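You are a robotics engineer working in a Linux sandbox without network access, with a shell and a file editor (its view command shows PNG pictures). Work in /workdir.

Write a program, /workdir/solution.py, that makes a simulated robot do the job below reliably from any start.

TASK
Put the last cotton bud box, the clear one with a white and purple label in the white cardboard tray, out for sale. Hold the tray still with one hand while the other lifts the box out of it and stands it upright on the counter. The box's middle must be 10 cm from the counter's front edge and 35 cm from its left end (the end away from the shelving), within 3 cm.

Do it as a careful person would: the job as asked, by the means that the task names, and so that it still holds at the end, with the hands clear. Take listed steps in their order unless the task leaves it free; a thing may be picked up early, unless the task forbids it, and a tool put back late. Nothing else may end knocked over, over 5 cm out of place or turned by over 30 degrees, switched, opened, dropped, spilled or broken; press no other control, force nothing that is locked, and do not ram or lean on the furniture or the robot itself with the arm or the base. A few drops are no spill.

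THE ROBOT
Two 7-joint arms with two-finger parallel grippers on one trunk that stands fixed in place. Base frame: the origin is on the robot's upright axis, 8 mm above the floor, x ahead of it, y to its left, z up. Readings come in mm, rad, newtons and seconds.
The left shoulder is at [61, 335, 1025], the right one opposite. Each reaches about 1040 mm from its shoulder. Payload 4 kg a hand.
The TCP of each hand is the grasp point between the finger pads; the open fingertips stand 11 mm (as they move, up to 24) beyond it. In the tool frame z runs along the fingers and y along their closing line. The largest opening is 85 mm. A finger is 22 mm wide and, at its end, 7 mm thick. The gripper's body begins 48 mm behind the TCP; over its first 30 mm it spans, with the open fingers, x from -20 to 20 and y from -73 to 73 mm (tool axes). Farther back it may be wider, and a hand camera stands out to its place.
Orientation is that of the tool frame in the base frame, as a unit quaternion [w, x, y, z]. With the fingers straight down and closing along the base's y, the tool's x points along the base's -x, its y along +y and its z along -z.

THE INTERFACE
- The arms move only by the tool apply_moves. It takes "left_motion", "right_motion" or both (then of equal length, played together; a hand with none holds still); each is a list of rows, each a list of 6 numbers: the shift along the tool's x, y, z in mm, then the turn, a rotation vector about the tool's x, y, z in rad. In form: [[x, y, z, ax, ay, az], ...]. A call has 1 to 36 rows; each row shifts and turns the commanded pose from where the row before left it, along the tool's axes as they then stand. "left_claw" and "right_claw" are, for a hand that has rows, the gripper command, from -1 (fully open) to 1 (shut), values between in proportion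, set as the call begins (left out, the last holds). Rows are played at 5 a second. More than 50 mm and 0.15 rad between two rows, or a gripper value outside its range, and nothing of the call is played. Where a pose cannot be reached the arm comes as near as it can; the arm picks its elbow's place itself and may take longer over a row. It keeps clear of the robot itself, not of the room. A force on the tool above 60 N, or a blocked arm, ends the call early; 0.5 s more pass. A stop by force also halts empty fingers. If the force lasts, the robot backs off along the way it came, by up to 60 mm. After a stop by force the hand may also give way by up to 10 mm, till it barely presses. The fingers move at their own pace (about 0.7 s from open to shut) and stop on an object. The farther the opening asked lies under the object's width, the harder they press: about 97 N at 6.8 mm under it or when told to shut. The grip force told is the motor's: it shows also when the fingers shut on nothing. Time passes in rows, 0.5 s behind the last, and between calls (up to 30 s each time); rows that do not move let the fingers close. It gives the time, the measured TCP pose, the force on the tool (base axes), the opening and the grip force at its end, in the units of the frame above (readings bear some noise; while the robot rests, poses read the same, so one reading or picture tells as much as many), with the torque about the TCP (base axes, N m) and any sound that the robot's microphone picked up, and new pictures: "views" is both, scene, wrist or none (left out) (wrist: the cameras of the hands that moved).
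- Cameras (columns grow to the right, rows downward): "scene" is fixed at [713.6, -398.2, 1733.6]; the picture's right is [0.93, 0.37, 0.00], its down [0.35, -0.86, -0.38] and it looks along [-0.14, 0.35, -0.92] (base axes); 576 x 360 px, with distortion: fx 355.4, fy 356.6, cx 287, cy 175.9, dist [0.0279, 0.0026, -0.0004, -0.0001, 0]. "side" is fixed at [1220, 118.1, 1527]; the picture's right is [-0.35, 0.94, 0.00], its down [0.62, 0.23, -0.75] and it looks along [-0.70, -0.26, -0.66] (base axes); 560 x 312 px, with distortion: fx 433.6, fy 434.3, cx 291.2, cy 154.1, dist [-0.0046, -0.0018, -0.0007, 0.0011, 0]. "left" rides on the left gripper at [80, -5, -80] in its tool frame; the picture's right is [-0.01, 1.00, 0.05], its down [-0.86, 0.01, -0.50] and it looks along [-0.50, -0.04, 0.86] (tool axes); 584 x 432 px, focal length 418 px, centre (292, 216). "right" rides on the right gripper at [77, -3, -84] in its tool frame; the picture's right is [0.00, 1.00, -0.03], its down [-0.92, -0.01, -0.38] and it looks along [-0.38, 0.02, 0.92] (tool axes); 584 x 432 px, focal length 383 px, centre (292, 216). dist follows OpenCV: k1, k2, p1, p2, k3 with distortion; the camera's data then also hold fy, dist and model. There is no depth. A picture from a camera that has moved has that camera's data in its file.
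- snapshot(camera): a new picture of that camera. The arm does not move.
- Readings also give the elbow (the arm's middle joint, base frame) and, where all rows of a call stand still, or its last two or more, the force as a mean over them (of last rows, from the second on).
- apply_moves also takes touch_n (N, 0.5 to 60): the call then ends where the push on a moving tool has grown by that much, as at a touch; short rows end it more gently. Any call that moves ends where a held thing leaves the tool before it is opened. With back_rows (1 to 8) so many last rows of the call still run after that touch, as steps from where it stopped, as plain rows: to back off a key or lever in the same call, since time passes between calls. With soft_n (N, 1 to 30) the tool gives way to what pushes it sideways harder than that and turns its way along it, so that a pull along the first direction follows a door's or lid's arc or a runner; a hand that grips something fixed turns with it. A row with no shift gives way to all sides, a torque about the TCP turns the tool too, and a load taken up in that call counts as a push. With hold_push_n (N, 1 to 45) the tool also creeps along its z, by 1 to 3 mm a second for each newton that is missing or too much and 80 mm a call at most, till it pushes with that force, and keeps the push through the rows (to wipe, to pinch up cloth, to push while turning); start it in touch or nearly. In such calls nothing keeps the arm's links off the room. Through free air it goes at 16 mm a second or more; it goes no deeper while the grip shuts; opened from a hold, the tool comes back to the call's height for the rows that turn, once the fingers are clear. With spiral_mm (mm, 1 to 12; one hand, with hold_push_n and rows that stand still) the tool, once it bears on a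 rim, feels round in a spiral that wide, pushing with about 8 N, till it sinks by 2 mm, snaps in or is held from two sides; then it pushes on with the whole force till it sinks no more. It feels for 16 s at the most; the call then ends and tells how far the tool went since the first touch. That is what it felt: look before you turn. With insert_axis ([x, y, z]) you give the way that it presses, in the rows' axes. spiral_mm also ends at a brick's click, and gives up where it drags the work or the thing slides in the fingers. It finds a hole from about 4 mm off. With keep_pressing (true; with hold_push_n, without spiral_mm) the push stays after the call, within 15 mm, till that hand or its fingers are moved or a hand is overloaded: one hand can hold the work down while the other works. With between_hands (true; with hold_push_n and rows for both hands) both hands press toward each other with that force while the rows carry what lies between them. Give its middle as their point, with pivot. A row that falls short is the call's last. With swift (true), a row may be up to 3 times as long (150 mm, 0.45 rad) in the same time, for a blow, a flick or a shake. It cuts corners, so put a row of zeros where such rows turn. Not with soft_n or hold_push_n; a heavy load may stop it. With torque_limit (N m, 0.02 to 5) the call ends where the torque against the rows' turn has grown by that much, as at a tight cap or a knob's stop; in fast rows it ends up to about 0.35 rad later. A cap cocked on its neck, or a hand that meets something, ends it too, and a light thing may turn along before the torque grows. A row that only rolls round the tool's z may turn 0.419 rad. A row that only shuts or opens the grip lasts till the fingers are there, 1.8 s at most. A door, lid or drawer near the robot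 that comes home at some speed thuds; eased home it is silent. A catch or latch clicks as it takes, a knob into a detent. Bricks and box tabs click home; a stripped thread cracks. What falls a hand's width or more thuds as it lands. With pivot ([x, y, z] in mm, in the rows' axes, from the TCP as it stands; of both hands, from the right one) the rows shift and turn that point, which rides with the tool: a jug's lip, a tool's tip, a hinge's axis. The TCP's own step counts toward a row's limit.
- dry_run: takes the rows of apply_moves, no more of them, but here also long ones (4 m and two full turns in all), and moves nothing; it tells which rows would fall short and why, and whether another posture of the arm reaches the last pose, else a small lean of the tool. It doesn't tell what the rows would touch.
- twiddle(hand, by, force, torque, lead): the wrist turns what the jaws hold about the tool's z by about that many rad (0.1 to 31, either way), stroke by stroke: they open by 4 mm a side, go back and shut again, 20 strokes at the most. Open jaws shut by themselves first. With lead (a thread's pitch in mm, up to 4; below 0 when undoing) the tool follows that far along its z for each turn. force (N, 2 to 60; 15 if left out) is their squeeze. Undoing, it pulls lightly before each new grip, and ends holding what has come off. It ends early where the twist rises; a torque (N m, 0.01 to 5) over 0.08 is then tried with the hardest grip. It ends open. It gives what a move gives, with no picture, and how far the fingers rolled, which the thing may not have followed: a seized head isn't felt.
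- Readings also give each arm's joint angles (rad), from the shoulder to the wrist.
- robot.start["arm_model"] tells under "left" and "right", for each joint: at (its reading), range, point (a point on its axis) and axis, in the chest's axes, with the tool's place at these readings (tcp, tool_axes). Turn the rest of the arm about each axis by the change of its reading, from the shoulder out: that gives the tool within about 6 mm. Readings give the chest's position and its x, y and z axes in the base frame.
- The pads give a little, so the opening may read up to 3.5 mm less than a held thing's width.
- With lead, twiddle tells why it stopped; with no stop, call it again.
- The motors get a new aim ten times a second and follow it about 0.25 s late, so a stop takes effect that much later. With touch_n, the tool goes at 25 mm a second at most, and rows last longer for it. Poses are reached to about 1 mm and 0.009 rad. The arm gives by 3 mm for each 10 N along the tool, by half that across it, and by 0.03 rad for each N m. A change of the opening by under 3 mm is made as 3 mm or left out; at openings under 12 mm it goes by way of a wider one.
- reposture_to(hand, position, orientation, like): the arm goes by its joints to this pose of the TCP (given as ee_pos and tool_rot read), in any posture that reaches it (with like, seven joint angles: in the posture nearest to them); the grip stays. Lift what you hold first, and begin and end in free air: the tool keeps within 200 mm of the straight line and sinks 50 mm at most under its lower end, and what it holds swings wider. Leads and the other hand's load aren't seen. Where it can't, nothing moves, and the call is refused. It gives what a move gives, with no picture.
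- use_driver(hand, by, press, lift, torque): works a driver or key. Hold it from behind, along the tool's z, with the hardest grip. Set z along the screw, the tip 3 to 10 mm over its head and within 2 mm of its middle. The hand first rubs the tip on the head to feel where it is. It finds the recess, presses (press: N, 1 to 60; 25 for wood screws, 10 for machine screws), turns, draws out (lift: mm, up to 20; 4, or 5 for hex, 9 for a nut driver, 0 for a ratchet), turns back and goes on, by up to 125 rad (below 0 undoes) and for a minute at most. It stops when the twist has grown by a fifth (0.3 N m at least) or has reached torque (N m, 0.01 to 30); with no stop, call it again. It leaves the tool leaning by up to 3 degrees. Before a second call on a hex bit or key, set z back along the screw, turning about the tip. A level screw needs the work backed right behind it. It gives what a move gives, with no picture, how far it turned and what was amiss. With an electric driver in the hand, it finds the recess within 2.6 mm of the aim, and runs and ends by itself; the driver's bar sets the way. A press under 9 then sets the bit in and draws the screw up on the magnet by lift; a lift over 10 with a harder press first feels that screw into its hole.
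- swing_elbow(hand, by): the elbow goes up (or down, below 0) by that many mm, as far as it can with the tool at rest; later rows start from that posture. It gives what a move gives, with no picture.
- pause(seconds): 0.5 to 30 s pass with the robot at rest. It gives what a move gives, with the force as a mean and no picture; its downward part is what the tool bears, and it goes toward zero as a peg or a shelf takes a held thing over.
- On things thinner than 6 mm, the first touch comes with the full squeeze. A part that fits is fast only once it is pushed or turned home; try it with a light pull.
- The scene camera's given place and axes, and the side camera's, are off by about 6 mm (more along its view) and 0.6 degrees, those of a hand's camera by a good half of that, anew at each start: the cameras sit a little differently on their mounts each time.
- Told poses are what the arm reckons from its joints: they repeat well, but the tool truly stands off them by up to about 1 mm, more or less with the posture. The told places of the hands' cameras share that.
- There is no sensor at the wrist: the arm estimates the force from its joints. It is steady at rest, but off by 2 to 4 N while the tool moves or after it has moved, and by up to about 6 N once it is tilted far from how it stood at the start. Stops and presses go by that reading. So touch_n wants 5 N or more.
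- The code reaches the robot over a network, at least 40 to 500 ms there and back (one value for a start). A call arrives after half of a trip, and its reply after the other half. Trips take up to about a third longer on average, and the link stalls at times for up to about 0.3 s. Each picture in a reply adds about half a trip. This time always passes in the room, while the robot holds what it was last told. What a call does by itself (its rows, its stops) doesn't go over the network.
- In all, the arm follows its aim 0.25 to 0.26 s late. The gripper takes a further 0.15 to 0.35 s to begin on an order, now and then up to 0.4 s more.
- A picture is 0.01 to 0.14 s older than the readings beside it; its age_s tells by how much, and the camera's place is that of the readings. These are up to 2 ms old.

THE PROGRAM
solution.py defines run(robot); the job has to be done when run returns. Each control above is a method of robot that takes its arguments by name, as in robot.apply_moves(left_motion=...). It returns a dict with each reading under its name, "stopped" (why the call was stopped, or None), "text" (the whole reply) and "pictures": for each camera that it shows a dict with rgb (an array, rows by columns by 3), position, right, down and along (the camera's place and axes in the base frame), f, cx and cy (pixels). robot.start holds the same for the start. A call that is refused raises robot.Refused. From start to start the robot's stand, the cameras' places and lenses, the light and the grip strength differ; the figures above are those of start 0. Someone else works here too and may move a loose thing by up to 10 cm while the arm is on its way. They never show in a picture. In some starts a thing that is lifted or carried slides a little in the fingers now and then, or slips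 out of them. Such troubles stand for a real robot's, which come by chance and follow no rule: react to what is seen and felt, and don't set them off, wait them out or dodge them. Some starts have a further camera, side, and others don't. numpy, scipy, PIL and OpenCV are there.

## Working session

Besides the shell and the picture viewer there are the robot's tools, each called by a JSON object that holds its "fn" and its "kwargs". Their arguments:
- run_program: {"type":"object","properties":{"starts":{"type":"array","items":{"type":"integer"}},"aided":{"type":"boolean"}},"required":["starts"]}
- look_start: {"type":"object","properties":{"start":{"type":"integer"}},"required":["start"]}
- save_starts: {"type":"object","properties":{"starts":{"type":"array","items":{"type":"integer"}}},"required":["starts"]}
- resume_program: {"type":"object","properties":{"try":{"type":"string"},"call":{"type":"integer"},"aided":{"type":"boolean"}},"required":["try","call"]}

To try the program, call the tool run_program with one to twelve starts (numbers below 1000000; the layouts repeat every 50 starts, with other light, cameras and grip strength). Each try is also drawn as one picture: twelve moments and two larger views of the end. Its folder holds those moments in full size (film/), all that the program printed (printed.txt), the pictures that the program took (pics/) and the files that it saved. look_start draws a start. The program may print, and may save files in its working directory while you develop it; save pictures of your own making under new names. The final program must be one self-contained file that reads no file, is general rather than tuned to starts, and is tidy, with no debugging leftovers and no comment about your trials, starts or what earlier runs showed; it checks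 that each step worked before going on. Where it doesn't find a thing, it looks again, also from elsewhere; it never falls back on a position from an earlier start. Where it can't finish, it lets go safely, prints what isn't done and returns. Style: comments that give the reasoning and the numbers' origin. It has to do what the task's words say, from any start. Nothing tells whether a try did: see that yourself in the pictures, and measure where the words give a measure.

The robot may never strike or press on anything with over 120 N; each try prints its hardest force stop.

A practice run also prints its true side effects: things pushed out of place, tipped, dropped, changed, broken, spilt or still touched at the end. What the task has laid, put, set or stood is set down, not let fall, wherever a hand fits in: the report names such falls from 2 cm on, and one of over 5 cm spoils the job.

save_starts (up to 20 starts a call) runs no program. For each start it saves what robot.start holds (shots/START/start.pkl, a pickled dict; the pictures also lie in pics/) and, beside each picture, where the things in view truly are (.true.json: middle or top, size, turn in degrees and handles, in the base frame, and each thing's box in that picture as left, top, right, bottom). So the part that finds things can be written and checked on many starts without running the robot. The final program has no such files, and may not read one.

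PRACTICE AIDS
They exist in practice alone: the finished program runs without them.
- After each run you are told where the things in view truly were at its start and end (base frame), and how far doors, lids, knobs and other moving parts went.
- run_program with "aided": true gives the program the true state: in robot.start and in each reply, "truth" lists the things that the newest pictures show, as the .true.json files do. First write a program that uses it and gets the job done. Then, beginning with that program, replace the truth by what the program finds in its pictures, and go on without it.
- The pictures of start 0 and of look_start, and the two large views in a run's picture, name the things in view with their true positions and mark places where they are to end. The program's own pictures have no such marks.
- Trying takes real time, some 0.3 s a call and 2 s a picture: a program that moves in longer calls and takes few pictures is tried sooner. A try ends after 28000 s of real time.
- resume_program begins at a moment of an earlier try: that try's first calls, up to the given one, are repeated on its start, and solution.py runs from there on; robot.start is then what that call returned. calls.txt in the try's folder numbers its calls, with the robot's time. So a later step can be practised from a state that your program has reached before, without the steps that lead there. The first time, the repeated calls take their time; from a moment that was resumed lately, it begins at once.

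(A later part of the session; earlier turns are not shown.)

View /workdir/dev/sheet.png

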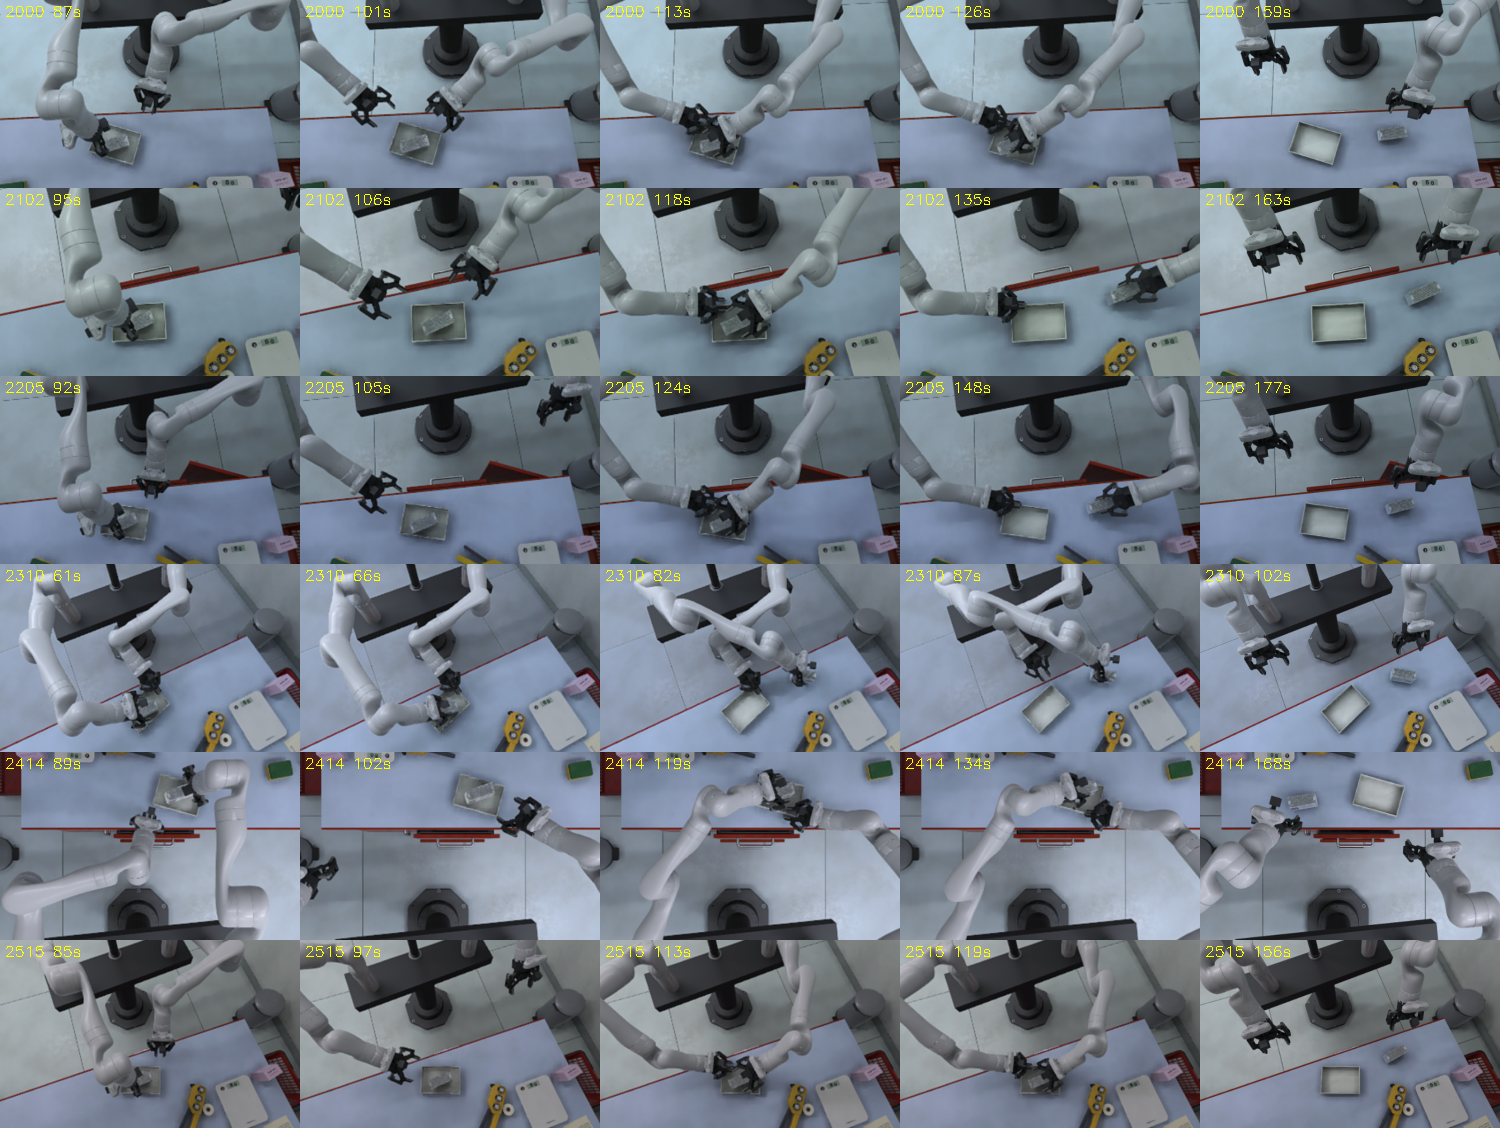

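View /workdir/dev/sheet2.png

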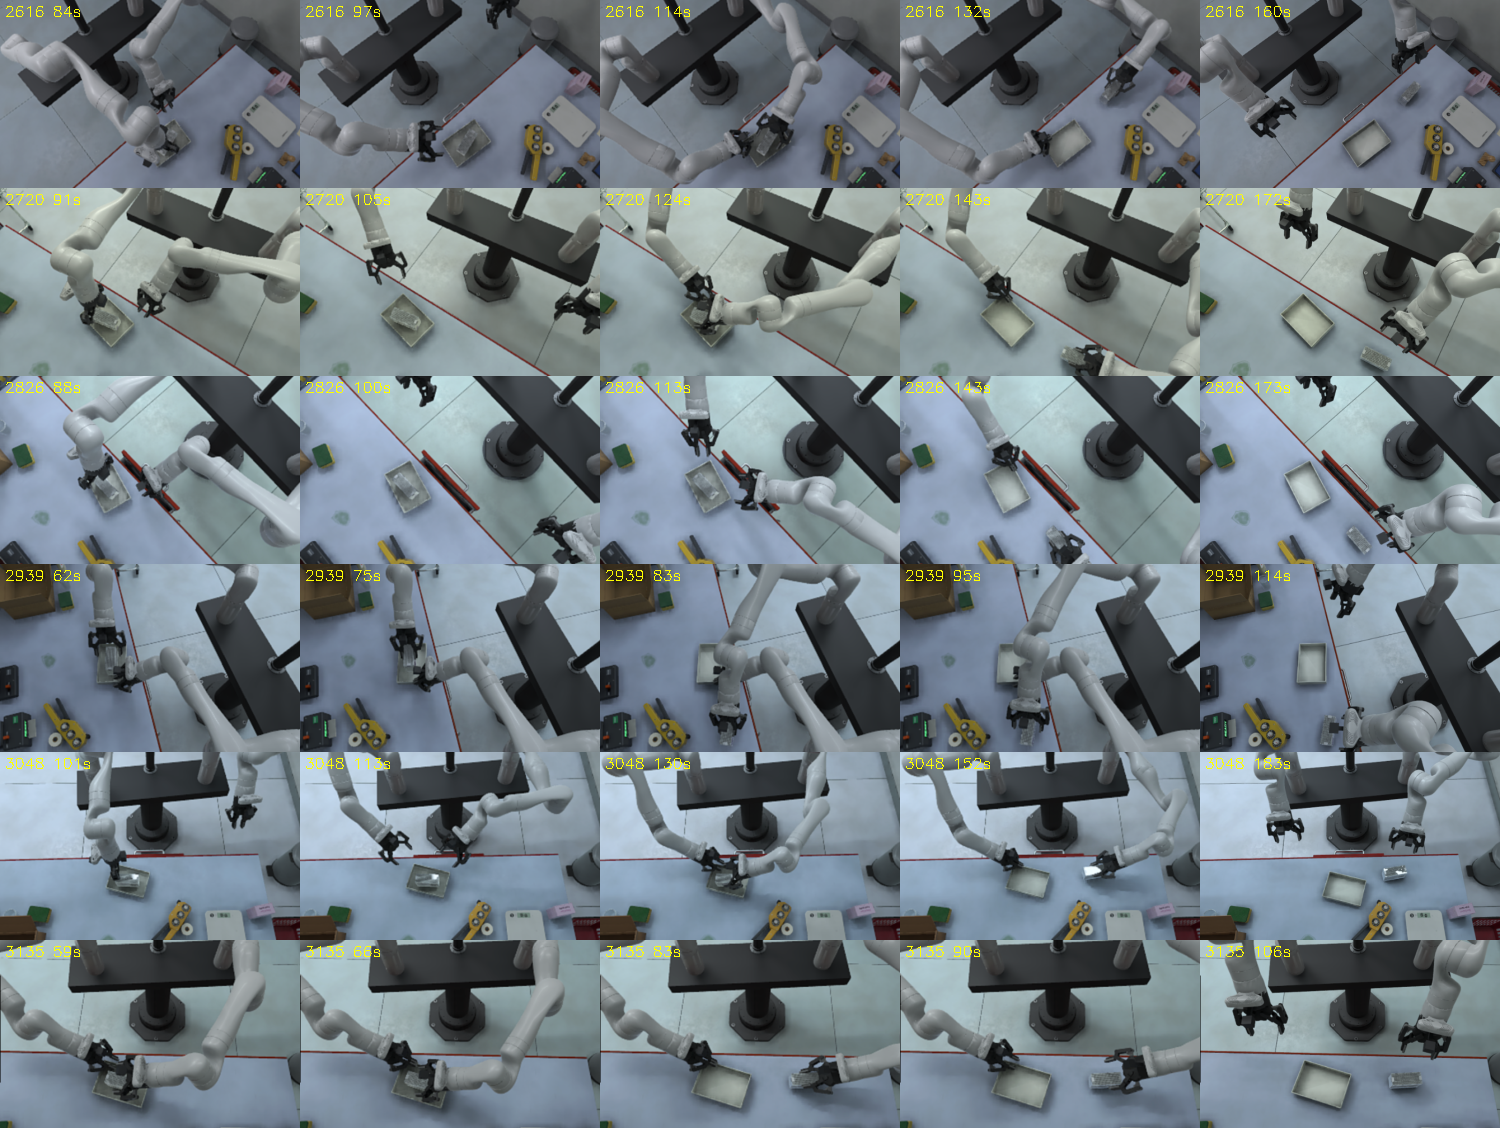

